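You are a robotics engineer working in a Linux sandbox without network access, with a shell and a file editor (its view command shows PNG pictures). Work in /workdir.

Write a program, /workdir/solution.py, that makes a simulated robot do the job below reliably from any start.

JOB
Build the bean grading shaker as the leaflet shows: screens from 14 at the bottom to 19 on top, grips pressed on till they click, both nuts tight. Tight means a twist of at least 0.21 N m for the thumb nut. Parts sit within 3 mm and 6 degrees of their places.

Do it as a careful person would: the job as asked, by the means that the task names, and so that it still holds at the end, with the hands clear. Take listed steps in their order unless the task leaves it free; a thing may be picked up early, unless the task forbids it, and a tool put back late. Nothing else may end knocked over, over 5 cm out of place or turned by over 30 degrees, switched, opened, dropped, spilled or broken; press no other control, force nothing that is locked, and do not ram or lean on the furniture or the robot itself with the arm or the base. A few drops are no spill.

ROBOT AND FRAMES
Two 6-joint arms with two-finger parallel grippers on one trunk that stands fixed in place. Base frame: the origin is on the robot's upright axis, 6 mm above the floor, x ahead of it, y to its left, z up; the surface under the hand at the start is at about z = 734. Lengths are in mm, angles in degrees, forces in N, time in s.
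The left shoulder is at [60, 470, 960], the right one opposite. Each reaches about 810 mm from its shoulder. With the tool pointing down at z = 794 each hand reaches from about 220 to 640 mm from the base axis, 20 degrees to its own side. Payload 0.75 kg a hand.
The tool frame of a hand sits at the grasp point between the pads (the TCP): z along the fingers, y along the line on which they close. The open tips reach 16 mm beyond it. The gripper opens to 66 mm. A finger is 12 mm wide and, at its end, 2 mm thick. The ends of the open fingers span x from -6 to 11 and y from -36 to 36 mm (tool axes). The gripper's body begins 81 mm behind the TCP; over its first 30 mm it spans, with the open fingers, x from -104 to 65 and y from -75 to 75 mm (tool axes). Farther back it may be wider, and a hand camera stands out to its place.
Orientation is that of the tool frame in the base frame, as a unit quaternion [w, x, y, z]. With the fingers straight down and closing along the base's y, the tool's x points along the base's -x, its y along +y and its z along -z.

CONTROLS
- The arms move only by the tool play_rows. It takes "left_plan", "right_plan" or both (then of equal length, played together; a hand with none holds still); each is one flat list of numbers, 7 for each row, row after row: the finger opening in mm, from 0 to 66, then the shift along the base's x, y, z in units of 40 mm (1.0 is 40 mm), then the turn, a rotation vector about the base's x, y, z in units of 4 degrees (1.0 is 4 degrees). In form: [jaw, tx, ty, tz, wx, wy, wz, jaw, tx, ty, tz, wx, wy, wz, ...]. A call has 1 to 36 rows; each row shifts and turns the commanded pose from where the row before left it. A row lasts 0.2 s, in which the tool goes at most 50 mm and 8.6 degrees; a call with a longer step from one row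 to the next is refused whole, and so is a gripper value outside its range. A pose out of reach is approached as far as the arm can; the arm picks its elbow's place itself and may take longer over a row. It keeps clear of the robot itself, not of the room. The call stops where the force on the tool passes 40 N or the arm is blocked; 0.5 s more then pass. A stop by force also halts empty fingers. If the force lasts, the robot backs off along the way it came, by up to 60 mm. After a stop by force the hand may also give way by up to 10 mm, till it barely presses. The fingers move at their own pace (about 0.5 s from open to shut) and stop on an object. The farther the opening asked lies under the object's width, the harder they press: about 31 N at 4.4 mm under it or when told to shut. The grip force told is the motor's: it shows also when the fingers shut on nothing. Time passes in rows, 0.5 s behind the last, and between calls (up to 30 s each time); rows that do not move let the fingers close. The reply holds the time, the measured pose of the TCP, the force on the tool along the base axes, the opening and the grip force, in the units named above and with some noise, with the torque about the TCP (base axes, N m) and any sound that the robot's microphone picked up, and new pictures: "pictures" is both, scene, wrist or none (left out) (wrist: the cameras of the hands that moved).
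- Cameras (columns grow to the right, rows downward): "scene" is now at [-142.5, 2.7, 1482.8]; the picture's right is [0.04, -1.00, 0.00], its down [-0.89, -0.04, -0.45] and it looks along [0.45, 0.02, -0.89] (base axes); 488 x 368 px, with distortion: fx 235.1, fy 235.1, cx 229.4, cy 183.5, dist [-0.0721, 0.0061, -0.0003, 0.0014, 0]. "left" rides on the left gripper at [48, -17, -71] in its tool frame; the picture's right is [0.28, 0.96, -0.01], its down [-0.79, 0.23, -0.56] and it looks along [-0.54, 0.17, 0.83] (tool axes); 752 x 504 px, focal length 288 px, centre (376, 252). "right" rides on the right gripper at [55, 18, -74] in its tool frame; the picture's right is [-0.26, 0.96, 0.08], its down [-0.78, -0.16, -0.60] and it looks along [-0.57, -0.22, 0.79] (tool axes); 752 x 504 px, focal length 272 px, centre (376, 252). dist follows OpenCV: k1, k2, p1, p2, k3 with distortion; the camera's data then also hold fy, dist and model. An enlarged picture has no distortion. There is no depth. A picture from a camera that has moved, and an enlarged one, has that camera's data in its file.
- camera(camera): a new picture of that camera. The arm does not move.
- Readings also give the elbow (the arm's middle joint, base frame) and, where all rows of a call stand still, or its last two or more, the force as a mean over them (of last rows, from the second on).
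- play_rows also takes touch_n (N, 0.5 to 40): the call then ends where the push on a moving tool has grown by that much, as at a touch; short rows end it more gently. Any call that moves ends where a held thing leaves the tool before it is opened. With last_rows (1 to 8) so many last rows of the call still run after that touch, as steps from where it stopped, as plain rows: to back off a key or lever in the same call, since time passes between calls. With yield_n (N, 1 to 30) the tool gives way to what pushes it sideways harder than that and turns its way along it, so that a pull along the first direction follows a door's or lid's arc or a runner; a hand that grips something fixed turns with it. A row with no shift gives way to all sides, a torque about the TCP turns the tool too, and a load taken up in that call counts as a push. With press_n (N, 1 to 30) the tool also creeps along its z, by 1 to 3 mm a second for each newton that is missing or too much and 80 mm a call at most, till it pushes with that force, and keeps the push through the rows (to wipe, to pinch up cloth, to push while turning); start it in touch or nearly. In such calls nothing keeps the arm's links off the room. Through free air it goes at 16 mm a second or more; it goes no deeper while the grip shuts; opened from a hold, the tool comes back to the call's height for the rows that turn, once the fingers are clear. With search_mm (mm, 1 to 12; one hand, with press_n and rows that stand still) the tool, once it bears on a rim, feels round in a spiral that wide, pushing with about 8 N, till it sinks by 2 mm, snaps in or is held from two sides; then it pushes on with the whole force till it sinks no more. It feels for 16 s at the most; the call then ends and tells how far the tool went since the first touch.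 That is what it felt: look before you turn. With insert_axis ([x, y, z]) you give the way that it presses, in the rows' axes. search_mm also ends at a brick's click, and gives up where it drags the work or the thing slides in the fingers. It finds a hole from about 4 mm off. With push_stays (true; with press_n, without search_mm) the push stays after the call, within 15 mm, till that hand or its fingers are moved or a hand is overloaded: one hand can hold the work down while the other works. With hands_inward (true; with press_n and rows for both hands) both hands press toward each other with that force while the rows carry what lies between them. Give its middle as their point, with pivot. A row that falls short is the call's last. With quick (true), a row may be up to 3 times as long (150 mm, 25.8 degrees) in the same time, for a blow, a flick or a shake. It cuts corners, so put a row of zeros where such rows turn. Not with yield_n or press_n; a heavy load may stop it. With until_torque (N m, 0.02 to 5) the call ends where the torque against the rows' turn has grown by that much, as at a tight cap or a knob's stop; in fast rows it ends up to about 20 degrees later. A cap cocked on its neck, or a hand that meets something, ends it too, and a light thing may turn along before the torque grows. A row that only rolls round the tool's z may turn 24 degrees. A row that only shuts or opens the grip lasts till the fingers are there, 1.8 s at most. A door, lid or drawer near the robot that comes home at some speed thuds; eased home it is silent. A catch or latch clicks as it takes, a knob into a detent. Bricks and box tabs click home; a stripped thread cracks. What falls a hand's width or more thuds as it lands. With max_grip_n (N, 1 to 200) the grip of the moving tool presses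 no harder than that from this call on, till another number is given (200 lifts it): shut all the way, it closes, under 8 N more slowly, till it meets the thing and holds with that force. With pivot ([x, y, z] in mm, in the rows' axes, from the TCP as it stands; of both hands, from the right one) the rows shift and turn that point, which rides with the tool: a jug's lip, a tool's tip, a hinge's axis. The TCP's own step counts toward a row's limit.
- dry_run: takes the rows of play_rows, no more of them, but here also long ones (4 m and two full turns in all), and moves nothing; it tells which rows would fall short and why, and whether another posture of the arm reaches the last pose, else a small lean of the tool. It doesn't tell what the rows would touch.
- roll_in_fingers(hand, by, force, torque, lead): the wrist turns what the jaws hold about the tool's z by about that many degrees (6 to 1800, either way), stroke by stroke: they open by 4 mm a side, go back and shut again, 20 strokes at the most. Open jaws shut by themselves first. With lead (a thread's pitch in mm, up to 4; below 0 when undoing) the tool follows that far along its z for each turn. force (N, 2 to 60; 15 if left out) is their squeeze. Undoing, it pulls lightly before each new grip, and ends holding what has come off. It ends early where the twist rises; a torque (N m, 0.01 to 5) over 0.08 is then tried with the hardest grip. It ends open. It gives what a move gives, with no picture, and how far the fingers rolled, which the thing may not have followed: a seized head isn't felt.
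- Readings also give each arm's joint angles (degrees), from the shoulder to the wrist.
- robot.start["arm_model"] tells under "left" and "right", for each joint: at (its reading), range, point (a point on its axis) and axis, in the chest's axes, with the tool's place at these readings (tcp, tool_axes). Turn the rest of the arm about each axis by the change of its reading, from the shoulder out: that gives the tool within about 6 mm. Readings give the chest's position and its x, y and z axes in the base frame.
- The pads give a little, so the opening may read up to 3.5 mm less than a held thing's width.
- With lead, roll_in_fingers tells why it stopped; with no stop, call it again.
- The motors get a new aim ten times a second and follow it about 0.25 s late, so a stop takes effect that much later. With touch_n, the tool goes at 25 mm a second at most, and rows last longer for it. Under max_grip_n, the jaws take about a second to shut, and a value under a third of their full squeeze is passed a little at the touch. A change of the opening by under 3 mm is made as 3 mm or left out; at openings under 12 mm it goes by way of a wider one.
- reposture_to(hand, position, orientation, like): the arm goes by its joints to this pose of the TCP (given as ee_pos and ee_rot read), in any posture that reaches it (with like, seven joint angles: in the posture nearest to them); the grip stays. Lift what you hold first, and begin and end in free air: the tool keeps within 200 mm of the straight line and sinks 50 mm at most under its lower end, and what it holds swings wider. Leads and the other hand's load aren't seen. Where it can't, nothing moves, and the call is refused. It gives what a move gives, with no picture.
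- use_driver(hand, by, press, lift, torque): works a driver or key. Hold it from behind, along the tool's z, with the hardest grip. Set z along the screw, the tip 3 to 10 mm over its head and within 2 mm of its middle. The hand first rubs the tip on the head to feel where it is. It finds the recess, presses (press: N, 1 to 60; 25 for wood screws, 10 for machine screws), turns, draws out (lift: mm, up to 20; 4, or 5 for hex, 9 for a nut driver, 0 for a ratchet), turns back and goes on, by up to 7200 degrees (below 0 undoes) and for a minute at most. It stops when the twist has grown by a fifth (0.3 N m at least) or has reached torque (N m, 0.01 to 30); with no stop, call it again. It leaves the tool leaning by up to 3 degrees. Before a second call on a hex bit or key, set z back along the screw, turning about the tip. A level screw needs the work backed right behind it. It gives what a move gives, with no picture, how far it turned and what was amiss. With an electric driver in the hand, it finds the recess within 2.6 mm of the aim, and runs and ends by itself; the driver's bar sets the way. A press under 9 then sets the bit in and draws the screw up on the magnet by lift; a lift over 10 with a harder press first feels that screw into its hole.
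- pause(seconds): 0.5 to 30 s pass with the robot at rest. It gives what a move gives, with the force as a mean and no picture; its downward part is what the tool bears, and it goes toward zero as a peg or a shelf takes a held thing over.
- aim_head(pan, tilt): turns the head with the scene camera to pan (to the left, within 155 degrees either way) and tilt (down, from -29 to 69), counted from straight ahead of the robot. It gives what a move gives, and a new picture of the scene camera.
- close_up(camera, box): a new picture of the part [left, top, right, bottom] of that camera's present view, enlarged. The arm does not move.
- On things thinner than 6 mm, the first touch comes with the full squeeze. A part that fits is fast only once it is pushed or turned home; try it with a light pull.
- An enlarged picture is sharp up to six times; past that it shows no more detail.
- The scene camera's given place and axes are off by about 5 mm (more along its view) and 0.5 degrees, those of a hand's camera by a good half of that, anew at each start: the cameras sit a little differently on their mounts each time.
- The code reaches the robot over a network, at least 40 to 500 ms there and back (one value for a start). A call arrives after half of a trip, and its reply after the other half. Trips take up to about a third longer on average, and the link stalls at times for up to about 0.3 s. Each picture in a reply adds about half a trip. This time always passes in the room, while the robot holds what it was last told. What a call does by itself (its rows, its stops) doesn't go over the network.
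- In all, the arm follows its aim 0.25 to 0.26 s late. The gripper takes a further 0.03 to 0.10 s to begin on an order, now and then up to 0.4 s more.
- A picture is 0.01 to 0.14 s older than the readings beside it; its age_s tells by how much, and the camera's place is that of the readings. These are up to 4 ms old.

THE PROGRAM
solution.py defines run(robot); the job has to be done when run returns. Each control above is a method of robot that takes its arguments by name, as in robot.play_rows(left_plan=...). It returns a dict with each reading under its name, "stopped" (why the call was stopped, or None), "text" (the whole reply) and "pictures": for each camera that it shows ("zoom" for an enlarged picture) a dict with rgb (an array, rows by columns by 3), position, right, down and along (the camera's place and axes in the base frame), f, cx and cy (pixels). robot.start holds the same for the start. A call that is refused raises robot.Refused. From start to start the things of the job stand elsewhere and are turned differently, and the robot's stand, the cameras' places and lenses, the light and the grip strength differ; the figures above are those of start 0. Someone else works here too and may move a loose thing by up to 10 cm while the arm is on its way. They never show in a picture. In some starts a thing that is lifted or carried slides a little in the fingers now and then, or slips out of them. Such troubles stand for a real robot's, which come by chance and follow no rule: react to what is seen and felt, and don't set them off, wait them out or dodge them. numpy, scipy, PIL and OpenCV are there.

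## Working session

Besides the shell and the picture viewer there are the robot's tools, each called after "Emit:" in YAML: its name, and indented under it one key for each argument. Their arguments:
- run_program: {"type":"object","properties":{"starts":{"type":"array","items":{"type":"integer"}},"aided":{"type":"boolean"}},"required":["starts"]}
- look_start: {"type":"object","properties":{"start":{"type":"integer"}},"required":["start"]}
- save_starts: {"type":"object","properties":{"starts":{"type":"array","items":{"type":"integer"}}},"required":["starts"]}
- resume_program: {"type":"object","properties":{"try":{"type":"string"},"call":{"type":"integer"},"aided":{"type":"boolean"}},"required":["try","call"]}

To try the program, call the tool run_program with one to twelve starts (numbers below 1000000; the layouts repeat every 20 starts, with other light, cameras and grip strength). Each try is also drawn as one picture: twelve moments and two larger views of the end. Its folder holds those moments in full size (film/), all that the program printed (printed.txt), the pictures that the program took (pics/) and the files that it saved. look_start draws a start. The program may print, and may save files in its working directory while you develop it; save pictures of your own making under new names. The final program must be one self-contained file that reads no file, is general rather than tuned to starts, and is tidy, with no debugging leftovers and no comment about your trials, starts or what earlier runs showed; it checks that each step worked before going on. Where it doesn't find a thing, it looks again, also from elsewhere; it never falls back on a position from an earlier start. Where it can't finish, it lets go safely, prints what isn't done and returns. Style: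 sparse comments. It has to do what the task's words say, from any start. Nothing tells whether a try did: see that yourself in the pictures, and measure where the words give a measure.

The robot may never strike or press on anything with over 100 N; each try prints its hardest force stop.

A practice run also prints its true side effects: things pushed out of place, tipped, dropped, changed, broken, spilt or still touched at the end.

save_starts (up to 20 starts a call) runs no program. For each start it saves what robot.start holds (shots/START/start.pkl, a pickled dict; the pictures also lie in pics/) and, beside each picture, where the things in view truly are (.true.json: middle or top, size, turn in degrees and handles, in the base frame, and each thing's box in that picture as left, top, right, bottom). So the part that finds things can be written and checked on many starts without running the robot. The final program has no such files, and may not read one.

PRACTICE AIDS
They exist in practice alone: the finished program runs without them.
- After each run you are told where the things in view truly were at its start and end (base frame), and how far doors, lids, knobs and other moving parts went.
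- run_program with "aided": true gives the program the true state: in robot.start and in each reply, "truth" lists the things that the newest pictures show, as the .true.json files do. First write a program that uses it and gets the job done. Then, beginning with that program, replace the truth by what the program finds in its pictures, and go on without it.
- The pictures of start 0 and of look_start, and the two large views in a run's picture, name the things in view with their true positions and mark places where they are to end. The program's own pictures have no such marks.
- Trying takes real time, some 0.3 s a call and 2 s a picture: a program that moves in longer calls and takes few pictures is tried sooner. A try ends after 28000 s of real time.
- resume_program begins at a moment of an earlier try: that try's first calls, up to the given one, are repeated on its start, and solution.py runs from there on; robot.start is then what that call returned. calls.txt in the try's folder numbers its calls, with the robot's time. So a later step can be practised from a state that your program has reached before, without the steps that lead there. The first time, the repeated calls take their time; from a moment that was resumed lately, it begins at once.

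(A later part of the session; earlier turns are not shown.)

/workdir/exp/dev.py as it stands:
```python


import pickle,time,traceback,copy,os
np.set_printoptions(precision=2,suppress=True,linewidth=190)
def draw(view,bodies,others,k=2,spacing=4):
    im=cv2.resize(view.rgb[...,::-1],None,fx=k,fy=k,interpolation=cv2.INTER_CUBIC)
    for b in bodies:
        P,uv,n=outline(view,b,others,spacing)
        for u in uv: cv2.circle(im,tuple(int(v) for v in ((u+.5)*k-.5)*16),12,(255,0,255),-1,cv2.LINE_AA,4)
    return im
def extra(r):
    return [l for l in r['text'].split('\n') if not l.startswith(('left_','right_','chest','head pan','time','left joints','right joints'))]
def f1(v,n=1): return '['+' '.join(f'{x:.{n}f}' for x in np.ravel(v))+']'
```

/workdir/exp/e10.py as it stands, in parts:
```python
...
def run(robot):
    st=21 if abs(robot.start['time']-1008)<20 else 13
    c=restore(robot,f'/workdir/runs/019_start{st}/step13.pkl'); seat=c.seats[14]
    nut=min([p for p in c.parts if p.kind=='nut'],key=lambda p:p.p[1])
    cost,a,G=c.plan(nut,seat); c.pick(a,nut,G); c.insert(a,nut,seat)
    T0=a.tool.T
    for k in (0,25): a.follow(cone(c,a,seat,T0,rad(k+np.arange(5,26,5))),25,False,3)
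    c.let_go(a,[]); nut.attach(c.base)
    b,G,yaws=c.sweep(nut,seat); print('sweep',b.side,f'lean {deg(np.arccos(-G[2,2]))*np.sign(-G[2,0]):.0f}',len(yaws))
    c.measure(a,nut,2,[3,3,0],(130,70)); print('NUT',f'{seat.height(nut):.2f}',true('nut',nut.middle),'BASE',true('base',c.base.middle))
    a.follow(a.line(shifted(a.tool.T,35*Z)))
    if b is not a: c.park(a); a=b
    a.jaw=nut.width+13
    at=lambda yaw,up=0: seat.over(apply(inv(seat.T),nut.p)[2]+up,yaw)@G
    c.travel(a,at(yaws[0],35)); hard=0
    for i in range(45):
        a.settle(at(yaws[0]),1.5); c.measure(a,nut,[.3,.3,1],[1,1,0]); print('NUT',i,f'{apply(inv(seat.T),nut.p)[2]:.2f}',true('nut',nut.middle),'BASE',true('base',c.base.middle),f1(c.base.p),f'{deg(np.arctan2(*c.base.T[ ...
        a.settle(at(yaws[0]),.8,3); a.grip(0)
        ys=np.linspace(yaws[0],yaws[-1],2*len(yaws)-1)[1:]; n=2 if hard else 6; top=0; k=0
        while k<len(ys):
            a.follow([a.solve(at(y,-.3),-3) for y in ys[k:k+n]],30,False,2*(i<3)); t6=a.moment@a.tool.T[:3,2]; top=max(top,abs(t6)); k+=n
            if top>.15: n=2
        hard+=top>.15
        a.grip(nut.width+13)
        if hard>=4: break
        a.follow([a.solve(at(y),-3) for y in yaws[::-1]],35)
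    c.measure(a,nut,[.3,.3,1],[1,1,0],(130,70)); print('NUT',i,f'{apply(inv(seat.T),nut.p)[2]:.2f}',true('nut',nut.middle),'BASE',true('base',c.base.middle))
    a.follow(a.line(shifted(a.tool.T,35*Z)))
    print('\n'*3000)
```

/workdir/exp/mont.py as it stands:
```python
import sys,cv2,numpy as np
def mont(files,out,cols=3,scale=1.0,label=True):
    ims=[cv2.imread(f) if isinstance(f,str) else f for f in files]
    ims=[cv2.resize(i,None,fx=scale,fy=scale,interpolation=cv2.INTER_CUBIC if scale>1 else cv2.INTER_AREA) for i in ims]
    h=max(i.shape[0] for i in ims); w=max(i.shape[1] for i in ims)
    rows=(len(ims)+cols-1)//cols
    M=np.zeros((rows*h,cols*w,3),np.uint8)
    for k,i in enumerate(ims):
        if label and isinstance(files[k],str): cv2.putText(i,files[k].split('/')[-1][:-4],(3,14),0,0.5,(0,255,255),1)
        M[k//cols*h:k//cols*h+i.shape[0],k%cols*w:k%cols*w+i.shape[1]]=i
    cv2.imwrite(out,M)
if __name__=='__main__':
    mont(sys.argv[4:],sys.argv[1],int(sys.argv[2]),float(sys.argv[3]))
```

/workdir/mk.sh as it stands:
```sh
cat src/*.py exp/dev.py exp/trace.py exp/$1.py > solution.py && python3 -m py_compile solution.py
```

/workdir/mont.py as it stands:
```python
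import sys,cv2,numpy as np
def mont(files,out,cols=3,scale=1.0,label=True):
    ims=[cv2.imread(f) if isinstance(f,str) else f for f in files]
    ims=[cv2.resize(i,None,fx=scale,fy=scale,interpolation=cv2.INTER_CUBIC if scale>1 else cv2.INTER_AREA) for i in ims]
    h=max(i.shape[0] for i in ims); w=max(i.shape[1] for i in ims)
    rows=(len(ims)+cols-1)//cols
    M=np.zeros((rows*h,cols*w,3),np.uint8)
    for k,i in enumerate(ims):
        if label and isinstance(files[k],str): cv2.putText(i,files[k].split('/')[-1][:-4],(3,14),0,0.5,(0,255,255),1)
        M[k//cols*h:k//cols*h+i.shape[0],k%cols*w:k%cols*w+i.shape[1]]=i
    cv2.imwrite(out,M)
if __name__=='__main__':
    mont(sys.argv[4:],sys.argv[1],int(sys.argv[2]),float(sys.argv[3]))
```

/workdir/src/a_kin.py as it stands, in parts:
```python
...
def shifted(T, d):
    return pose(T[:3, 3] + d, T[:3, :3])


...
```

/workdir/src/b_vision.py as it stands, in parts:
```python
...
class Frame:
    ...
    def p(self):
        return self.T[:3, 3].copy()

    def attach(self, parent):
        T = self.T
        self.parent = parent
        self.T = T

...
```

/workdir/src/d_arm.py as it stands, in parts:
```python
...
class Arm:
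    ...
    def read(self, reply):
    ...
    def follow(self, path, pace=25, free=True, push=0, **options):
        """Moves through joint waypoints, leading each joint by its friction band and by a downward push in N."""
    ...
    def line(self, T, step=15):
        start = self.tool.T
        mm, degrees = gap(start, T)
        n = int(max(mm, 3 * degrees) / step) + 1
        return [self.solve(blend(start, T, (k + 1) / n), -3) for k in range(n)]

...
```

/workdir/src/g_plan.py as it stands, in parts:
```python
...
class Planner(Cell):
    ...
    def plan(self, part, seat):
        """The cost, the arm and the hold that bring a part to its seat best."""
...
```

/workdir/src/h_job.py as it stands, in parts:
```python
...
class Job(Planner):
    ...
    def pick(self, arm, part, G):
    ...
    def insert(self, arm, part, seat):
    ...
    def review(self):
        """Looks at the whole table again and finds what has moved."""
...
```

Emit:
resume_program:
  try: "019_start21"
  call: 553
  aided: true

```text
start 21: the program crashed; ended at 1019 s after 5 calls; force stops 0; side effects: none; picture: runs/020_start21/film.png
truly, at the start (base frame, mm): catch pan middle [358.0, -210.0, 747.0], turned -59.0 degrees; blue grading screen middle [548.0, 178.0, 747.0], turned -112.0 degrees; red grading screen middle [521.0, -380.0, 747.0], turned -34.0 degrees; yellow grading screen middle [598.0, 74.0, 747.0], turned -91.0 degrees; green grading screen middle [577.0, -87.0, 747.0], turned 79.0 degrees; black grading screen middle [427.0, 285.0, 747.0], turned -80.0 degrees; white grading screen middle [506.0, -251.0, 747.0], turned -117.0 degrees; shaker lid middle [310.0, 224.0, 745.0], turned -103.0 degrees; clamp bar middle [324.0, -58.0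, 745.0], turned 98.0 degrees; rubber buffer middle [561.0, 361.0, 738.0], turned -115.0 degrees; rubber buffer middle [642.0, -202.0, 738.0], turned -4.0 degrees; thumb nut middle [468.0, 153.0, 738.0], turned -22.0 degrees; shaker grip middle [306.0, 340.0, 745.0], turned 112.0 degrees; thumb nut middle [648.0, -322.0, 738.0], turned 26.0 degrees; shaker grip middle [318.0, -370.0, 745.0], turned 30.0 degrees; wooden ribs middle [323.0, -40.0, 734.0], turned -80.0 degrees
truly, at the end (base frame, mm): catch pan middle [426.0, -27.0, 765.0], turned 21.0 degrees; blue grading screen middle [426.0, -27.0, 791.0], turned -29.0 degrees; red grading screen middle [425.0, -27.0, 817.0], turned -19.0 degrees; yellow grading screen middle [426.0, -26.0, 843.0], turned -46.0 degrees; green grading screen middle [427.0, -26.0, 869.0], turned 25.0 degrees; black grading screen middle [426.0, -26.0, 895.0], turned 63.0 degrees; white grading screen middle [426.0, -27.0, 921.0], turned -37.0 degrees; shaker lid middle [425.0, -26.0, 945.0], turned 25.0 degrees; clamp bar middle [426.0, -26.0, 968.0], turned 92.0 degrees; rubber buffer middle [423.0, 37.0, 982.0], turned 118.0 degrees; rubber buffer middle [428.0, -90.0, 982.0], turned -21.0 degrees; thumb nut middle [468.0, 153.0, 738.0], turned -22.0 degrees; shaker grip middle [422.0, 70.0, 771.0], turned 63.0 degrees; thumb nut middle [572.0, -381.0, 738.0], turned 31.0 degrees; shaker grip middle [429.0, -123.0, 771.0], turned -116.0 degrees; leaflet middle [803.0, -184.0, 859.0], turned -81.0 degrees
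#553 t0 w1047 PICK thumb nut [658.8 -317.2 738.0] right lean -24
#555 t1013 w1050   see 1.00 tool [-0.2 -0.1 2.1][-0.3 -0.3 0.0] part [0.7 -0.4 -0.0][0.0 0.0 -0.0] base [0.0 0.0]
#557 t1017 w1052   settle 1 [-0.1 -0.5 1.3][-0.0 -0.2 -0.3] q [19 53 68 -20 39 -138] b [-0.1 0.1 -0.0 0.3 0.0 -0.2]
#558 t1019 w1053   shut 0.0 21.8
Traceback (most recent call last):
  File "solution.py", line 1587, in run
    cost,a,G=c.plan(nut,seat); c.pick(a,nut,G); c.insert(a,nut,seat)
                               ~~~~~~^^^^^^^^^
  File "solution.py", line 1523, in new
    out=old(self,*a,**k)
  File "solution.py", line 1367, in pick
    raise Trouble(f'the {part.name} is not between the fingers')
<run_path>.Trouble: the thumb nut is not between the fingers
```

```bash
cd /workdir && python3 - <<'E'
s=open('exp/e10.py').read()
s=s.replace("""    nut=min([p for p in c.parts if p.kind=='nut'],key=lambda p:p.p[1])
    cost,a,G=c.plan(nut,seat); c.pick(a,nut,G); c.insert(a,nut,seat)
""","""    for _ in range(3):
        nut=min([p for p in c.parts if p.kind=='nut'],key=lambda p:p.p[1])
        cost,a,G=c.plan(nut,seat)
        try: c.pick(a,nut,G); c.insert(a,nut,seat); break
        except Trouble as t:
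            print('TROUBLE',t); a.held=None; nut.attach(None); a.follow(a.line(shifted(a.tool.T,50*Z))); c.review()
""")
open('exp/e10.py','w').write(s)
E
sh mk.sh e10
```

```text
(no output)
```

Emit:
resume_program:
  try: "019_start21"
  call: 553
  aided: true

```text
start 21: the program ran to its end; ended at 1594 s after 260 calls; force stops 0; side effects: none; picture: runs/021_start21/film.png
truly, at the start (base frame, mm): catch pan middle [358.0, -210.0, 747.0], turned -59.0 degrees; blue grading screen middle [548.0, 178.0, 747.0], turned -112.0 degrees; red grading screen middle [521.0, -380.0, 747.0], turned -34.0 degrees; yellow grading screen middle [598.0, 74.0, 747.0], turned -91.0 degrees; green grading screen middle [577.0, -87.0, 747.0], turned 79.0 degrees; black grading screen middle [427.0, 285.0, 747.0], turned -80.0 degrees; white grading screen middle [506.0, -251.0, 747.0], turned -117.0 degrees; shaker lid middle [310.0, 224.0, 745.0], turned -103.0 degrees; clamp bar middle [324.0, -58.0, 745.0], turned 98.0 degrees; rubber buffer middle [561.0, 361.0, 738.0], turned -115.0 degrees; rubber buffer middle [642.0, -202.0, 738.0], turned -4.0 degrees; thumb nut middle [468.0, 153.0, 738.0], turned -22.0 degrees; shaker grip middle [306.0, 340.0, 745.0], turned 112.0 degrees; thumb nut middle [648.0, -322.0, 738.0], turned 26.0 degrees; shaker grip middle [318.0, -370.0, 745.0], turned 30.0 degrees; wooden ribs middle [323.0, -40.0, 734.0], turned -80.0 degrees
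truly, at the end (base frame, mm): catch pan middle [427.0, -27.0, 765.0], turned 20.0 degrees; blue grading screen middle [426.0, -28.0, 791.0], turned -29.0 degrees; red grading screen middle [426.0, -27.0, 817.0], turned -19.0 degrees; yellow grading screen middle [426.0, -27.0, 843.0], turned -47.0 degrees; green grading screen middle [427.0, -27.0, 869.0], turned 25.0 degrees; black grading screen middle [427.0, -27.0, 895.0], turned 63.0 degrees; white grading screen middle [426.0, -27.0, 921.0], turned -37.0 degrees; shaker lid middle [426.0, -27.0, 945.0], turned 25.0 degrees; clamp bar middle [427.0, -27.0, 968.0], turned 91.0 degrees; rubber buffer middle [425.0, 36.0, 982.0], turned 117.0 degrees; rubber buffer middle [428.0, -90.0, 981.0], turned -23.0 degrees; thumb nut middle [468.0, 153.0, 738.0], turned -22.0 degrees; shaker grip middle [424.0, 70.0, 771.0], turned 62.0 degrees; thumb nut middle [428.0, -90.0, 996.0], turned 42.0 degrees; shaker grip middle [429.0, -124.0, 771.0], turned -116.0 degrees; shaker base middle [426.0, -27.0, 865.0], turned -88.0 degrees
```

```bash
cd /workdir && grep -v '^$' runs/021_start21/printed.txt | head -24 | cut -c1-170; grep NUT runs/021_start21/printed.txt | cut -c1-130; grep -v '^$' runs/021_start21/printed.txt | grep -v settle| tail -82 | sed -E 's/ w[0-9]+ +push 0//' | cut -c1-130 | head -50
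```

```text
#553 t0 w1 PICK thumb nut [658.8 -317.2 738.0] right lean -24
#555 t1013 w5   see 1.00 tool [-0.2 -0.1 2.1][-0.3 -0.3 0.0] part [0.6 -0.3 -0.0][0.0 0.0 0.0] base [0.0 0.0]
#558 t1019 w8   settle 2 [0.8 -0.9 0.1][0.1 -0.1 0.1] q [18 54 68 -20 39 -139] b [-0.0 0.1 0.1 0.1 -0.1 0.1]
#559 t1020 w9   shut 0.0 22.3
TROUBLE the thumb nut is not between the fingers
#567 t1027 w18 PICK thumb nut [583.7 -376.3 738.0] right lean 24
#569 t1035 w22   see 1.00 tool [0.1 -0.2 0.4][-0.0 -0.1 0.0] part [0.0 -0.2 -0.0][-0.0 0.0 -0.1] base [-0.0 0.1]
#573 t1042 w25   settle 3 [0.2 -0.2 -1.0][-0.0 0.0 -0.4] q [3 44 88 31 40 -80] b [0.0 0.1 0.1 -0.2 -0.2 0.1]
#574 t1043 w26   shut 24.8 28.1
#576 t1045 w29   see 0.99 tool [0.3 0.2 0.4][0.1 0.0 0.0] part [-0.6 -0.1 0.3][-1.2 0.5 0.0] base [-0.2 -0.1]
#578 t1052 w35   see 0.98 tool [0.0 0.0 -0.2][0.3 0.1 -0.1] part [0.1 0.1 -0.1][0.1 -0.2 0.0] base [0.0 0.1] SEAT [0.9 0.6 33.2] [-0.1 -0.5]
#583 t1057 w42   see 0.86 tool [1.7 0.2 -1.7][-0.1 0.2 0.2] part [-0.1 -0.2 0.2][-0.0 0.1 -0.0] base [0.5 -0.3] SEAT [1.4 -0.2 8.3] [0.2 0.1]
#591 t1069 w51   settle 8 [0.4 -0.5 0.1][0.1 0.2 -0.1] q [43 18 76 7 63 -20] b [0.1 0.0 0.0 -0.2 -0.1 0.1]
#592 t1071 w55   push 0 miss [0.6 -0.3 1.3][-0.1 -0.2 -0.2] F [4 2 6] M [-0.27 0.18 0.05] t6 -0.03 w 24.8
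#593 t1072 w61   push 0 miss [0.9 -0.2 1.0][0.1 -0.1 -0.2] F [5 4 11] M [-0.32 0.21 0.01] t6 0.01 w 24.8
#596 t1072 w71   see 0.84 tool [0.2 0.3 -0.9][0.1 -0.1 0.2] part [-0.3 -0.4 0.1][-0.9 0.9 0.1] base [0.0 0.2] SEAT [0.7 -0.4 -2.9] [0.7 0.7]
#597 t1077 w90   push 3 miss [-0.2 0.7 -0.3][0.0 -0.3 -0.0] F [-6 -8 -3] M [0.40 0.01 0.10] t6 0.05 w 24.8
#598 t1079 w103   push 3 miss [-0.2 1.3 -0.2][-0.1 -0.2 0.3] F [-6 -10 -4] M [0.43 -0.24 0.17] t6 0.01 w 24.8
sweep right lean 16 16
#602 t1081 w113   see 0.91 tool [-0.6 -1.2 1.7][0.1 -0.3 -0.2] part [-0.2 -0.9 1.5][-0.7 0.1 0.0] base [-0.1 -0.1] SEAT [-0.2 -0.5 -1.7] [0.8 0.7]
NUT -1.49 [428 -90 1003] yaw -15.0 tilt 0 BASE [426 -26 865] yaw -88.0 tilt 0
#606 t1093 w120   see 0.99 tool [0.1 0.2 -1.4][0.3 0.1 0.0] part [0.5 0.1 -0.7][0.1 -0.2 0.0] base [-0.1 0.1] SEAT [0.3 -0.4 -2.3] [0.6 0.6]
NUT 0 -2.33 [428 -90 1003] yaw -15.0 tilt 0 BASE [426 -26 865] yaw -88.0 tilt 0 [434.8 -23.5 738.0] -87.4
#607 t1095 w121   settle 1 [-0.5 0.4 1.0][0.2 -0.0 0.2] q [41 36 45 14 97 -80] b [0.0 0.0 0.1 -0.1 -0.1 0.0]
NUT -1.49 [428 -90 1003] yaw -15.0 tilt 0 BASE [426 -26 865] yaw -88.0 tilt 0
NUT 0 -2.33 [428 -90 1003] yaw -15.0 tilt 0 BASE [426 -26 865] yaw -88.0 tilt 0 [434.8 -23.5 738.0] -87.4
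NUT 1 -2.78 [428 -90 1003] yaw -163.0 tilt 0 BASE [426 -26 865] yaw -88.0 tilt 0 [434.8 -23.5 738.0] -87.4
NUT 2 -3.19 [428 -90 1002] yaw 47.0 tilt 0 BASE [426 -27 865] yaw -88.0 tilt 0 [434.9 -23.6 738.0] -87.5
NUT 3 -3.62 [428 -90 1002] yaw -103.0 tilt 0 BASE [426 -27 865] yaw -88.0 tilt 0 [435.0 -23.7 738.0] -87.5
NUT 4 -4.03 [428 -90 1001] yaw 107.0 tilt 0 BASE [426 -27 865] yaw -88.0 tilt 0 [435.0 -23.7 738.0] -87.5
NUT 5 -4.43 [428 -90 1001] yaw -43.0 tilt 0 BASE [426 -27 865] yaw -88.0 tilt 0 [434.9 -23.7 738.0] -87.6
NUT 6 -4.94 [428 -90 1000] yaw 166.0 tilt 0 BASE [426 -27 865] yaw -88.0 tilt 0 [435.0 -23.7 738.0] -87.5
NUT 7 -5.34 [428 -90 1000] yaw 17.0 tilt 0 BASE [426 -27 865] yaw -88.0 tilt 0 [435.0 -23.7 738.0] -87.6
NUT 8 -5.67 [428 -90 999] yaw -133.0 tilt 0 BASE [426 -27 865] yaw -88.0 tilt 0 [435.0 -23.7 738.0] -87.6
NUT 9 -6.19 [428 -90 999] yaw 77.0 tilt 0 BASE [426 -27 865] yaw -88.0 tilt 0 [435.1 -23.7 738.0] -87.6
NUT 10 -6.61 [428 -90 998] yaw -73.0 tilt 0 BASE [426 -27 865] yaw -88.0 tilt 0 [435.2 -23.7 738.0] -87.5
NUT 11 -7.07 [428 -90 998] yaw 137.0 tilt 0 BASE [426 -27 865] yaw -88.0 tilt 0 [435.2 -23.7 738.0] -87.6
NUT 12 -7.55 [428 -90 997] yaw -13.0 tilt 0 BASE [426 -27 865] yaw -88.0 tilt 0 [435.1 -23.8 738.0] -87.6
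NUT 13 -8.01 [428 -90 997] yaw -163.0 tilt 0 BASE [426 -27 865] yaw -88.0 tilt 0 [435.1 -23.7 738.0] -87.6
NUT 14 -8.38 [428 -90 996] yaw 49.0 tilt 0 BASE [426 -27 865] yaw -88.0 tilt 0 [435.1 -23.8 738.0] -87.7
NUT 15 -8.40 [428 -90 996] yaw 44.0 tilt 0 BASE [426 -27 865] yaw -88.0 tilt 0 [435.1 -23.8 738.0] -87.7
NUT 15 -8.95 [428 -90 996] yaw 42.0 tilt 0 BASE [426 -27 865] yaw -88.0 tilt 0
#725 t1413 miss [0.0 0.1 0.5][-0.1 -0.2 0.2] F [-3 -3 -1] M [0.38 -0.02 0.08] t6 -0.00 w 24.5
#726 t1415 miss [0.2 0.1 0.4][-0.1 -0.2 0.2] F [-12 -13 0] M [0.40 0.04 0.06] t6 0.04 w 24.5
#727 t1417 miss [0.5 0.0 0.3][-0.2 -0.2 0.1] F [-11 -13 1] M [0.41 0.00 0.09] t6 0.02 w 24.5
#728 t1419 miss [0.4 -0.1 0.3][-0.3 -0.4 0.3] F [-11 -13 -1] M [0.38 -0.29 0.13] t6 -0.04 w 24.5
#729 t1421 miss [0.4 -0.3 0.2][-0.3 -0.5 0.1] F [-12 -14 -1] M [0.40 -0.30 0.14] t6 -0.02 w 24.5
#730 t1422 miss [0.5 -0.3 0.1][-0.4 -0.1 0.3] F [3 4 6] M [-0.38 0.32 -0.04] t6 -0.08 w 24.5
#731 t1424 miss [0.5 -0.3 0.2][-0.3 -0.5 0.1] F [-12 -17 -3] M [0.45 -0.10 0.14] t6 -0.00 w 24.5
#732 t1426 miss [0.5 -0.3 0.2][-0.4 -0.5 0.0] F [-13 -19 -2] M [0.44 -0.08 0.20] t6 -0.07 w 24.5
#735 t1436 w1495   see 0.98 tool [0.2 0.1 -0.2][-0.0 -0.1 -0.0] part [0.0 0.0 -0.5][-0.0 -0.0 0.0] base [-0.1 -0.0] SEAT [0.4 -0.8
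NUT 12 -7.55 [428 -90 997] yaw -13.0 tilt 0 BASE [426 -27 865] yaw -88.0 tilt 0 [435.1 -23.8 738.0] -87.6
#736 t1439 w1500   shut 24.5 28.1
#737 t1440 miss [0.5 -0.7 0.5][-0.1 -0.0 0.1] F [19 16 7] M [-0.27 0.36 0.07] t6 0.05 w 24.5
#738 t1442 miss [0.3 -0.9 0.5][0.0 0.0 0.0] F [18 15 6] M [-0.28 0.33 0.10] t6 0.01 w 24.5
#739 t1444 miss [0.1 -0.6 0.1][-0.2 0.1 0.2] F [17 15 6] M [-0.07 0.30 0.10] t6 -0.01 w 24.5
#740 t1446 miss [-0.0 -0.6 0.1][-0.3 -0.1 -0.1] F [17 14 5] M [-0.04 0.37 0.13] t6 -0.03 w 24.5
#741 t1448 miss [0.0 -0.6 0.0][-0.0 0.0 0.2] F [15 13 6] M [-0.21 0.22 0.06] t6 -0.02 w 24.5
#742 t1450 miss [-0.1 -0.6 -0.0][-0.1 0.1 0.1] F [13 13 6] M [-0.26 0.31 0.09] t6 -0.04 w 24.5
#743 t1452 miss [-0.1 -0.4 -0.1][-0.2 -0.2 0.1] F [14 12 6] M [-0.10 0.47 0.02] t6 0.06 w 24.5
#744 t1454 miss [-0.2 -0.4 0.0][-0.2 -0.2 0.2] F [-4 -5 -6] M [0.37 0.06 0.06] t6 0.03 w 24.5
#745 t1456 miss [-0.3 -0.3 0.1][-0.3 -0.2 0.4] F [-8 -7 0] M [-0.07 0.00 0.05] t6 -0.06 w 24.5
#746 t1457 miss [-0.2 -0.2 0.1][-0.3 -0.1 0.3] F [-9 -11 -2] M [0.10 -0.04 0.13] t6 -0.10 w 24.5
#747 t1459 miss [-0.2 -0.2 0.1][-0.2 -0.2 0.0] F [-11 -15 -6] M [0.49 -0.09 0.11] t6 0.02 w 24.5
#748 t1461 miss [-0.3 -0.1 0.1][-0.3 -0.1 0.4] F [-10 -13 -3] M [0.05 0.00 0.10] t6 -0.08 w 24.5
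#749 t1463 miss [-0.1 0.0 0.1][-0.3 -0.4 0.0] F [-13 -16 -4] M [0.45 -0.04 0.10] t6 0.03 w 24.5
#750 t1465 miss [0.1 0.2 0.1][-0.4 -0.0 0.3] F [-13 -19 -6] M [0.48 -0.17 0.15] t6 -0.00 w 24.5
#751 t1467 miss [-0.1 0.2 0.0][-0.2 -0.6 0.2] F [-12 -17 -7] M [0.42 -0.08 0.12] t6 0.00 w 24.5
#754 t1476 w1663   see 0.99 tool [0.0 -0.0 0.2][0.0 0.0 -0.0] part [-0.0 -0.0 -0.5][0.0 0.0 -0.0] base [0.0 0.0] SEAT [0.4 -0.8 -8
NUT 13 -8.01 [428 -90 997] yaw -163.0 tilt 0 BASE [426 -27 865] yaw -88.0 tilt 0 [435.1 -23.7 738.0] -87.6
#755 t1479 w1671   shut 24.5 28.4
#756 t1481 miss [0.1 -0.1 -0.1][-0.2 0.0 0.1] F [18 16 6] M [-0.27 0.42 0.12] t6 0.02 w 24.5
#757 t1482 miss [0.2 -0.0 -0.1][-0.2 0.1 0.2] F [18 15 6] M [-0.31 0.36 0.10] t6 0.02 w 24.5
#758 t1484 miss [0.2 -0.2 -0.1][-0.0 -0.1 0.1] F [17 15 5] M [-0.34 0.35 0.13] t6 -0.03 w 24.5
#759 t1486 miss [0.3 -0.1 -0.2][-0.2 -0.1 0.4] F [16 14 5] M [-0.36 0.26 0.07] t6 -0.01 w 24.5
#760 t1488 miss [0.3 -0.1 -0.3][-0.2 0.1 0.4] F [14 13 6] M [-0.16 0.23 0.09] t6 -0.04 w 24.5
#761 t1490 miss [0.3 -0.1 -0.3][-0.1 0.1 0.3] F [16 15 4] M [-0.21 0.35 0.04] t6 0.02 w 24.5
#762 t1492 miss [0.3 -0.1 -0.3][-0.2 0.0 0.2] F [14 13 5] M [-0.06 0.23 0.06] t6 -0.02 w 24.5
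#763 t1494 miss [0.4 -0.0 -0.3][-0.3 0.1 0.0] F [3 2 1] M [0.11 -0.01 0.04] t6 -0.02 w 24.5
#764 t1496 miss [0.4 0.0 -0.1][-0.4 0.1 0.1] F [-10 -12 -2] M [0.26 -0.01 0.06] t6 0.00 w 24.5
#765 t1498 miss [0.4 -0.1 -0.1][-0.3 -0.1 0.0] F [-9 -10 -1] M [0.05 0.04 0.07] t6 -0.05 w 24.5
#766 t1500 miss [0.6 -0.2 -0.2][-0.4 0.0 0.5] F [-11 -13 -1] M [0.09 -0.12 0.13] t6 -0.11 w 24.5
#767 t1502 miss [0.5 -0.3 -0.2][-0.4 -0.2 0.2] F [-13 -16 -3] M [0.20 -0.12 0.14] t6 -0.08 w 24.5
#768 t1503 miss [0.3 -0.2 -0.2][-0.3 -0.3 0.2] F [-11 -16 -4] M [0.50 -0.05 0.18] t6 -0.03 w 24.5
#769 t1505 miss [0.3 -0.2 -0.2][-0.3 -0.2 0.5] F [-12 -16 -5] M [0.49 -0.17 0.26] t6 -0.10 w 24.5
#770 t1507 miss [0.4 -0.1 -0.3][-0.7 -0.3 0.9] F [-14 -19 -4] M [0.33 -0.25 0.38] t6 -0.25 w 24.5
#773 t1517 w1863   see 0.99 tool [-0.2 -0.0 0.4][-0.0 0.1 0.1] part [-0.0 0.0 -0.4][-0.1 -0.0 0.0] base [0.0 -0.0] SEAT [0.4 -0.8 
NUT 14 -8.38 [428 -90 996] yaw 49.0 tilt 0 BASE [426 -27 865] yaw -88.0 tilt 0 [435.1 -23.8 738.0] -87.7
#774 t1519 w1868   shut 24.5 27.9
#775 t1521 miss [-0.3 0.7 1.3][0.0 -0.6 1.1] F [19 15 7] M [-0.17 0.30 0.41] t6 -0.30 w 24.8
#776 t1523 miss [-0.3 1.1 1.2][-0.0 -0.4 0.7] F [8 6 1] M [0.20 -0.14 0.11] t6 -0.15 w 24.8
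#777 t1525 miss [-0.1 0.9 1.1][0.1 -0.4 0.7] F [4 3 -1] M [0.28 -0.19 0.13] t6 -0.18 w 24.5
```

```bash
cd /workdir && grep -v '^$' runs/021_start21/printed.txt | grep -v settle| tail -33 | sed -E 's/ w[0-9]+ +push 0//' | cut -c1-130; grep -v '^$' runs/021_start21/printed.txt | awk '/NUT 0/,/NUT 12/' | grep -oE "NUT [0-9]+|t6 [-0-9.]+" | sed 's/t6 //' | tr '\n' ' ' | sed 's/NUT/\nNUT/g'; grep -E "^#6[0-4]" runs/021_start21/printed.txt | cut -c1-30 | head -24 | tr '\n' ';'
```

```text
#777 t1525 miss [-0.1 0.9 1.1][0.1 -0.4 0.7] F [4 3 -1] M [0.28 -0.19 0.13] t6 -0.18 w 24.5
#778 t1527 miss [0.0 0.6 1.1][0.0 -0.4 1.2] F [10 6 2] M [0.09 0.10 0.32] t6 -0.28 w 24.8
#779 t1529 miss [0.1 0.6 0.9][0.0 -0.6 0.6] F [15 13 6] M [-0.18 0.31 0.19] t6 -0.12 w 24.8
#780 t1530 miss [0.1 -0.0 1.1][-0.1 -0.3 0.7] F [15 13 7] M [-0.12 0.40 0.21] t6 -0.12 w 24.5
#781 t1532 miss [-0.1 -0.3 1.0][-0.4 -0.3 1.4] F [14 14 6] M [-0.21 0.28 0.31] t6 -0.27 w 24.8
#782 t1534 miss [0.6 0.4 0.8][-0.3 -0.6 0.7] F [3 3 0] M [0.04 -0.09 0.15] t6 -0.15 w 24.8
#783 t1536 miss [0.6 0.0 1.2][-0.2 -0.4 0.3] F [-8 -10 0] M [0.16 0.14 0.17] t6 -0.10 w 24.5
#784 t1538 miss [0.6 -0.1 1.2][-0.5 -0.5 1.0] F [-12 -14 -1] M [0.22 -0.10 0.38] t6 -0.32 w 24.8
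#785 t1540 miss [0.3 -0.0 1.1][-0.2 -0.6 0.7] F [-12 -15 -1] M [0.29 -0.05 0.26] t6 -0.17 w 24.8
#786 t1542 miss [0.1 0.0 1.1][-0.5 -0.2 0.5] F [-3 -5 0] M [-0.25 0.22 0.02] t6 -0.09 w 24.5
#787 t1544 miss [0.9 -0.3 1.1][-0.4 -0.5 1.0] F [-11 -15 -1] M [0.32 -0.11 0.42] t6 -0.31 w 24.8
#788 t1545 miss [0.8 -0.4 1.1][-0.3 -0.4 0.6] F [-12 -16 -2] M [0.22 -0.11 0.28] t6 -0.20 w 24.8
#789 t1547 miss [1.0 -0.7 1.0][-0.5 -0.6 0.5] F [-6 -9 0] M [-0.07 0.08 0.20] t6 -0.22 w 24.5
#792 t1557 w2027   see 0.98 tool [0.0 0.1 -0.3][0.0 -0.0 0.0] part [0.0 0.0 -0.0][0.0 -0.1 0.0] base [0.0 -0.1] SEAT [0.4 -0.8 -8.
NUT 15 -8.40 [428 -90 996] yaw 44.0 tilt 0 BASE [426 -27 865] yaw -88.0 tilt 0 [435.1 -23.8 738.0] -87.7
#793 t1559 w2032   shut 24.5 28.4
#794 t1561 miss [-0.4 1.0 0.1][0.2 -0.1 1.3] F [9 7 1] M [0.19 -0.11 0.31] t6 -0.35 w 24.8
#795 t1563 miss [-0.2 0.5 -0.2][-0.2 -0.3 0.7] F [18 16 5] M [-0.32 0.07 0.19] t6 -0.15 w 24.8
#796 t1565 miss [0.1 0.1 -0.3][-0.4 0.1 0.7] F [17 14 6] M [-0.19 0.38 0.22] t6 -0.11 w 24.5
#797 t1567 miss [0.1 -0.0 -0.3][-0.2 -0.1 1.1] F [17 15 6] M [-0.14 0.22 0.37] t6 -0.30 w 24.8
#798 t1569 miss [0.1 0.2 -0.4][-0.2 0.0 0.9] F [16 15 5] M [-0.14 0.26 0.23] t6 -0.16 w 24.8
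#799 t1571 miss [0.1 -0.0 -0.4][-0.1 -0.1 0.3] F [14 14 5] M [-0.21 0.32 0.15] t6 -0.09 w 24.5
#800 t1572 miss [-0.2 -0.4 -0.3][-0.5 -0.3 1.2] F [5 4 0] M [0.20 -0.15 0.32] t6 -0.31 w 24.8
#801 t1574 miss [0.2 -0.0 -0.2][-0.5 -0.4 0.5] F [1 1 0] M [-0.02 0.16 0.21] t6 -0.18 w 24.8
#802 t1576 miss [0.4 0.4 0.0][-0.3 -0.3 0.0] F [-13 -13 1] M [0.45 0.03 0.15] t6 -0.03 w 24.5
#803 t1578 miss [0.0 0.1 0.0][-0.7 -0.2 1.4] F [-12 -15 -1] M [0.24 -0.11 0.41] t6 -0.34 w 24.8
#804 t1580 miss [0.3 -0.3 0.2][-0.2 -0.3 1.1] F [-12 -14 -0] M [0.27 -0.11 0.28] t6 -0.20 w 24.8
#805 t1582 miss [0.3 -0.3 0.3][-0.3 -0.1 0.3] F [-7 -9 0] M [-0.10 0.05 0.08] t6 -0.10 w 24.5
#806 t1583 miss [0.2 -0.1 0.3][-0.7 -0.0 1.6] F [-11 -17 -2] M [0.23 -0.03 0.43] t6 -0.35 w 24.5
#807 t1585 miss [0.5 -0.4 0.3][-0.3 -0.3 0.9] F [-12 -17 -1] M [0.23 -0.07 0.30] t6 -0.22 w 24.8
#808 t1587 miss [0.6 -0.0 0.2][-0.3 -0.3 -0.0] F [-14 -20 -2] M [0.38 -0.11 0.21] t6 -0.09 w 24.5
#812 t1589 w2188   see 0.94 tool [0.6 -0.8 0.2][0.0 -0.3 -0.2] part [-0.1 0.4 -0.5][-0.1 -0.2 0.0] base [0.9 -0.2] SEAT [0.2 -0.4 
NUT 15 -8.95 [428 -90 996] yaw 42.0 tilt 0 BASE [426 -27 865] yaw -88.0 tilt 0

NUT 0 -0.03 0.01 0.06 0.02 -0.11 
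NUT 1 0.01 -0.04 0.02 -0.06 -0.08 
NUT 2 -0.04 -0.03 -0.03 0.08 -0.08 
NUT 3 0.00 -0.04 0.02 0.01 -0.06 
NUT 4 -0.02 0.00 -0.03 0.03 -0.08 
NUT 5 -0.03 0.02 -0.01 -0.01 -0.03 
NUT 6 0.02 -0.02 0.01 -0.11 -0.12 
NUT 7 -0.01 0.03 0.03 0.01 -0.09 
NUT 8 0.00 -0.00 -0.05 0.02 -0.12 
NUT 9 0.01 0.02 0.04 0.05 -0.15 
NUT 10 0.01 -0.01 -0.02 -0.00 -0.00 -0.04 -0.01 0.02 -0.07 -0.09 0.04 0.01 0.01 0.03 -0.00 
NUT 11 -0.06 -0.05 -0.01 0.04 0.05 0.02 0.07 -0.00 0.04 0.02 -0.04 -0.02 -0.08 -0.00 -0.07 
NUT 12 #602 t1081 w113   see 0.91 too;#606 t1093 w120   see 0.99 too;#607 t1095 w121   settle 1 [-0;#608 t1097 w127   shut 24.5 27;#609 t1099 w145   push 2 miss ;#610 t1102 w164   push 2 miss ;#611 t1105 w183   push 2 miss ;#612 t1107 w202   push 2 miss ;#613 t1110 w222   push 2 miss ;#616 t1120 w236   see 0.99 too;#616 t1120 w236   settle 0 [-0;#617 t1122 w242   shut 24.5 28;#618 t1125 w262   push 2 miss ;#619 t1128 w279   push 2 miss ;#620 t1130 w295   push 2 miss ;#621 t1133 w313   push 2 miss ;#622 t1136 w330   push 2 miss ;#625 t1146 w345   see 1.00 too;#625 t1146 w345   settle 0 [-0;#626 t1148 w351   shut 24.5 28;#627 t1151 w369   push 2 miss ;#628 t1154 w388   push 2 miss ;#629 t1157 w404   push 2 miss ;#630 t1159 w421   push 2 miss ;
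```

```bash
cd /workdir && awk '/#324 .*STEP/,/#442 .*PICK/' runs/019_start20/printed.txt | sed -E 's/ t[0-9]+ w[0-9]+ +/ /; s/ M \[.*//; s/-0\.0/0/g' | cut -c1-150 | grep -v 'see .*base \[[^]]*\]$' | head -70
```

```text
#324 ==== STEP 7 screen 18 pics 102 base [453.3 -115.6 738.0]
#324 PICK screen 18 [485.5 216.8 738.0] left lean 52
#333 settle 3 [1.2 -0.5 0.4][-0.3 -0.4 0.1] q [-50 41 106 96 38 -133] b [-0.4 -0.3 0.4 -0.7 0.6 0.3]
#334 shut 2.5 32.8
#346 see 0.88 tool [0.5 1.5 0.5][0 0.1 -0.2] part [-0.6 -0.2 0.1][-0.1 0 0] base [0.5 0.8] SEAT [-0.1 0.5 15.0] [0.0 -0.1]
#354 settle 8 [0.5 0.7 0][-0.2 0.1 0.2] q [-66 49 50 35 35 -42] b [-0.3 -0.9 1.0 1.1 -0.2 -1.0]
#355 push 0 miss [1.4 1.1 2.6][0.0 0.0 0.6] F [0 1 3]
#356 push 0 miss [1.3 0.3 5.3][-0.2 -0.2 0.4] F [1 -3 4]
#358 see 0.95 tool [0 0.0 -0.7][0.1 -0.1 -0.2] part [0.8 0.3 -0.1][0.2 -0.1 0] base [0.4 0.0] SEAT [1.8 0.6 1.6] [-0.4 0.0]
#364 see 0.93 tool [0.6 -0.4 0.2][0.0 0.0 0.1] part [-1.5 -0.9 -4.3][-0.2 0.8 0.0] base [0.2 0] SEAT [0.1 -0.3 -2.7] [0.3 0.2]
#364 ==== STEP 8 screen 19 pics 111 base [454.8 -115.7 738.0]
#364 PICK screen 19 [541.1 -346.1 738.0] right lean 0
#369 settle 1 [-0.4 -0.3 1.5][0.0 0.5 -0.2] q [15 38 92 0 52 101] b [-0.2 -0.3 1.5 0.3 -1.5 -0.8]
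#370 shut 1.9 33.1
   #371 play_rows ['stopped in row 5 (right hand): the held thing left the tool; the commanded pose is now the measured one'] [0.0, 23.9, [494.6, -349
TROUBLE stopped in row 5 (right hand): the held thing left the tool; the commanded pose is now the measured one
#380 PICK screen 19 [538.4 -347.7 738.0] right lean 0
#390 settle 3 [1.4 -0.2 1.7][0.1 -0.6 -0.1] q [15 37 94 -0 51 97] b [0.1 1.3 0.0 0.1 0.2 0.2]
#391 shut 2.2 33.3
#404 see 0.86 tool [-2.6 0.4 3.4][0.1 -1.4 0.4] part [-1.0 0.0 0.9][-1.9 1.1 2.0] base [-0.9 0.3] SEAT [-1.3 -0.5 19.4] [-0.2 1.8]
#408 settle 4 [0.0 -0.1 0.9][-0.2 -0.1 0.1] q [43 30 66 0 87 117] b [0.1 0.4 1.0 0.6 -0.2 0.1]
#409 push 0 miss [-0.4 -0.3 2.2][-0.1 -0.1 0.1] F [5 4 7]
#410 push 0 miss [0.1 -0.3 3.5][0.0 -0.2 0.1] F [5 6 12]
#412 see 0.89 tool [-0.8 -0.2 1.1][0.1 -0.3 0] part [0.6 -0.4 -0.5][-0.6 -0.6 0] base [0.1 -0.2] SEAT [-0.1 -0.5 1.6] [-1.0 0.5]
#417 see 0.90 tool [1.8 -0.6 -1.1][0.3 0.5 0.4] part [-0.2 -0.2 0.0][-0.3 0.3 -0.2] base [0.5 0.1] SEAT [-0.7 -1.2 10.7] [1.2 0.4]
#425 settle 8 [-0.6 0.9 0.4][0.1 0 -0.1] q [43 29 66 1 86 118] b [0.0 0.4 1.1 0.5 -0.3 0.0]
#426 push 0 miss [0.2 -0.4 1.2][0.2 -0.1 -0.1] F [4 4 5]
#427 push 0 miss [-0.1 -0.9 2.9][0.2 -0.1 -0.1] F [10 9 15]
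#429 see 0.89 tool [-0.6 0.6 0.9][-0.1 -0.2 0] part [0.2 -0.5 -0.4][-0.4 -0.6 0.0] base [-0.1 -0.2] SEAT [-0.2 -0.6 0.8] [-0.9 0.3]
#435 see 0.84 tool [0.2 1.4 -2.0][-0.4 0.2 -0.4] part [-3.2 0.6 2.3][-0.7 1.5 0] base [0.0 0] SEAT [-3.4 0.0 3.1] [0.6 1.0]
TROUBLE the screen 19 does not sit right
#442 PICK screen 19 [451.0 -115.7 929.4] right lean 8
```

```bash
cd /workdir/runs/019_start20 && python3 ../../mont.py /tmp/m.png 1 1 o0429.jpg o0435.jpg; awk '/#442 .*PICK/,/#500 /' printed.txt | sed -E 's/ t[0-9]+ w[0-9]+ +/ /; s/-0\.0/0/g' | cut -c1-160 | head -24
```

```text
#442 PICK screen 19 [451.0 -115.7 929.4] right lean 8
#444 see 0.60 tool [0.4 0.6 -1.7][0.1 0.1 0] part [-0.4 -4.6 0.0][0.0 0.0 -0.8] base [-0.1 0.0] SEAT [-3.7 -4.6 3.1] [0.6 1.0]
#453 settle 3 [-0.8 -1.2 3.0][-0.4 0.5 0.1] q [44 27 70 5 81 -45] b [0.5 -1.4 3.0 -0.9 -2.7 0.5]
#454 shut 2.4 32.8
#458 see 0.93 tool [5.4 4.5 2.7][-1.0 1.1 -0.2] part [-1.9 -1.4 -8.5][2.6 1.4 0] base [-1.0 -0.8]
#460 see 0.95 tool [1.5 1.2 -0.2][0.1 0.3 0] part [0 0 -0.1][0.1 0.2 0] base [-0.6 -0.8]
#465 see 0.85 tool [-0.3 0.0 -0.9][0.2 -0.2 0.2] part [-0.2 -0.6 0.3][-0.5 -0.4 3.1] base [0.0 1.8] SEAT [0.5 -1.4 15.2] [-0.7 0.3]
#473 settle 8 [1.0 1.2 4.1][0.3 -0.1 0.2] q [45 28 65 3 84 -42] b [0.6 -1.7 3.0 -0.9 -3.0 0.7]
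#474 push 0 miss [1.0 1.0 6.2][0.5 -0.2 0.2] F [10 11 4] M [-0.24 0.29 0.01] t6 0.01 w 2.4
#476 see 0.86 tool [-0.7 0.0 0.2][-0.3 -0.1 0.1] part [-0.2 0 0.1][0.1 0.1 2.5] base [0 0.1] SEAT [0.4 1.2 9.2] [-0.3 -0.3]
#484 see 0.81 tool [-0.4 0.8 1.8][-0.4 -0.2 0.3] part [0.2 0.3 -0.3][0.2 0.1 -0.3] base [0.4 -0.2] SEAT [0.3 2.5 17.0] [0.0 0.1]
#491 settle 7 [0.1 0.3 0.7][-0.1 0.1 0.2] q [45 28 66 3 83 -39] b [0.6 -1.3 3.0 -1.0 -3.0 0.9]
#492 push 0 miss [0.7 0.9 5.3][0.3 -0.1 0.2] F [10 9 5] M [-0.27 0.27 0.03] t6 01 w 2.4
#494 see 0.82 tool [-1.7 -0.4 -0.6][0.1 -0.3 -0.3] part [-0.3 -0.3 0.6][-0.1 0.3 -5.8] base [-0.4 0.1] SEAT [-0.5 0.2 8.0] [-0.1 -0.3]
#502 see 0.93 tool [1.6 -1.1 -0.1][0.1 0.5 -0.2] part [0.4 0.5 -1.0][-0.1 -0.4 -1.1] base [0.2 0.1] SEAT [3.4 0.7 17.8] [-0.4 -0.2]
#510 settle 8 [0.6 0.8 4.7][0.3 -0.1 0.0] q [44 28 66 3 84 -46] b [0.6 -1.6 3.0 -0.9 -3.0 0.6]
#511 push 0 miss [0.8 0.7 7.0][0.3 -0.4 -0.1] F [4 4 5] M [-0.22 0.35 0.06] t6 03 w 2.4
#513 see 0.91 tool [0.4 -0.2 -0.2][0.1 0.3 0] part [-0.1 0.3 0][-0.5 -0.2 0] base [0.4 0] SEAT [0.8 1.0 9.3] [-0.3 0.1]
#521 see 0.90 tool [0.3 -0.2 0.3][0.1 0 0.0] part [0.0 0 0.0][0 0 0] base [0.0 0] SEAT [1.0 0.6 18.3] [-0.2 -0.2]
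#529 settle 8 [0.8 0.6 4.5][0.1 -0.1 0.0] q [44 28 66 4 84 -46] b [0.5 -1.7 3.0 -0.9 -3.0 0.5]
#530 push 0 miss [1.7 1.3 8.5][0.4 -0.3 0] F [3 3 5] M [-0.25 0.30 0.00] t6 0.03 w 2.4
#532 see 0.90 tool [-0.1 0.0 -0.4][0 0.0 0] part [0.0 0.0 0][0.0 0.0 0] base [0.0 0.0] SEAT [1.8 1.5 10.7] [-0.3 -0.3]
#540 see 0.92 tool [0.2 0.1 0.1][0.0 0 0] part [0.0 -0.1 0.1][-0.1 0.0 0.0] base [-0.1 0.0] SEAT [1.6 1.0 18.3] [-0.2 -0.2]
#548 settle 8 [1.4 1.8 5.3][0.3 -0.3 0.0] q [44 27 66 4 83 -46] b [0.6 -1.6 3.0 -0.8 -3.0 0.7]
```

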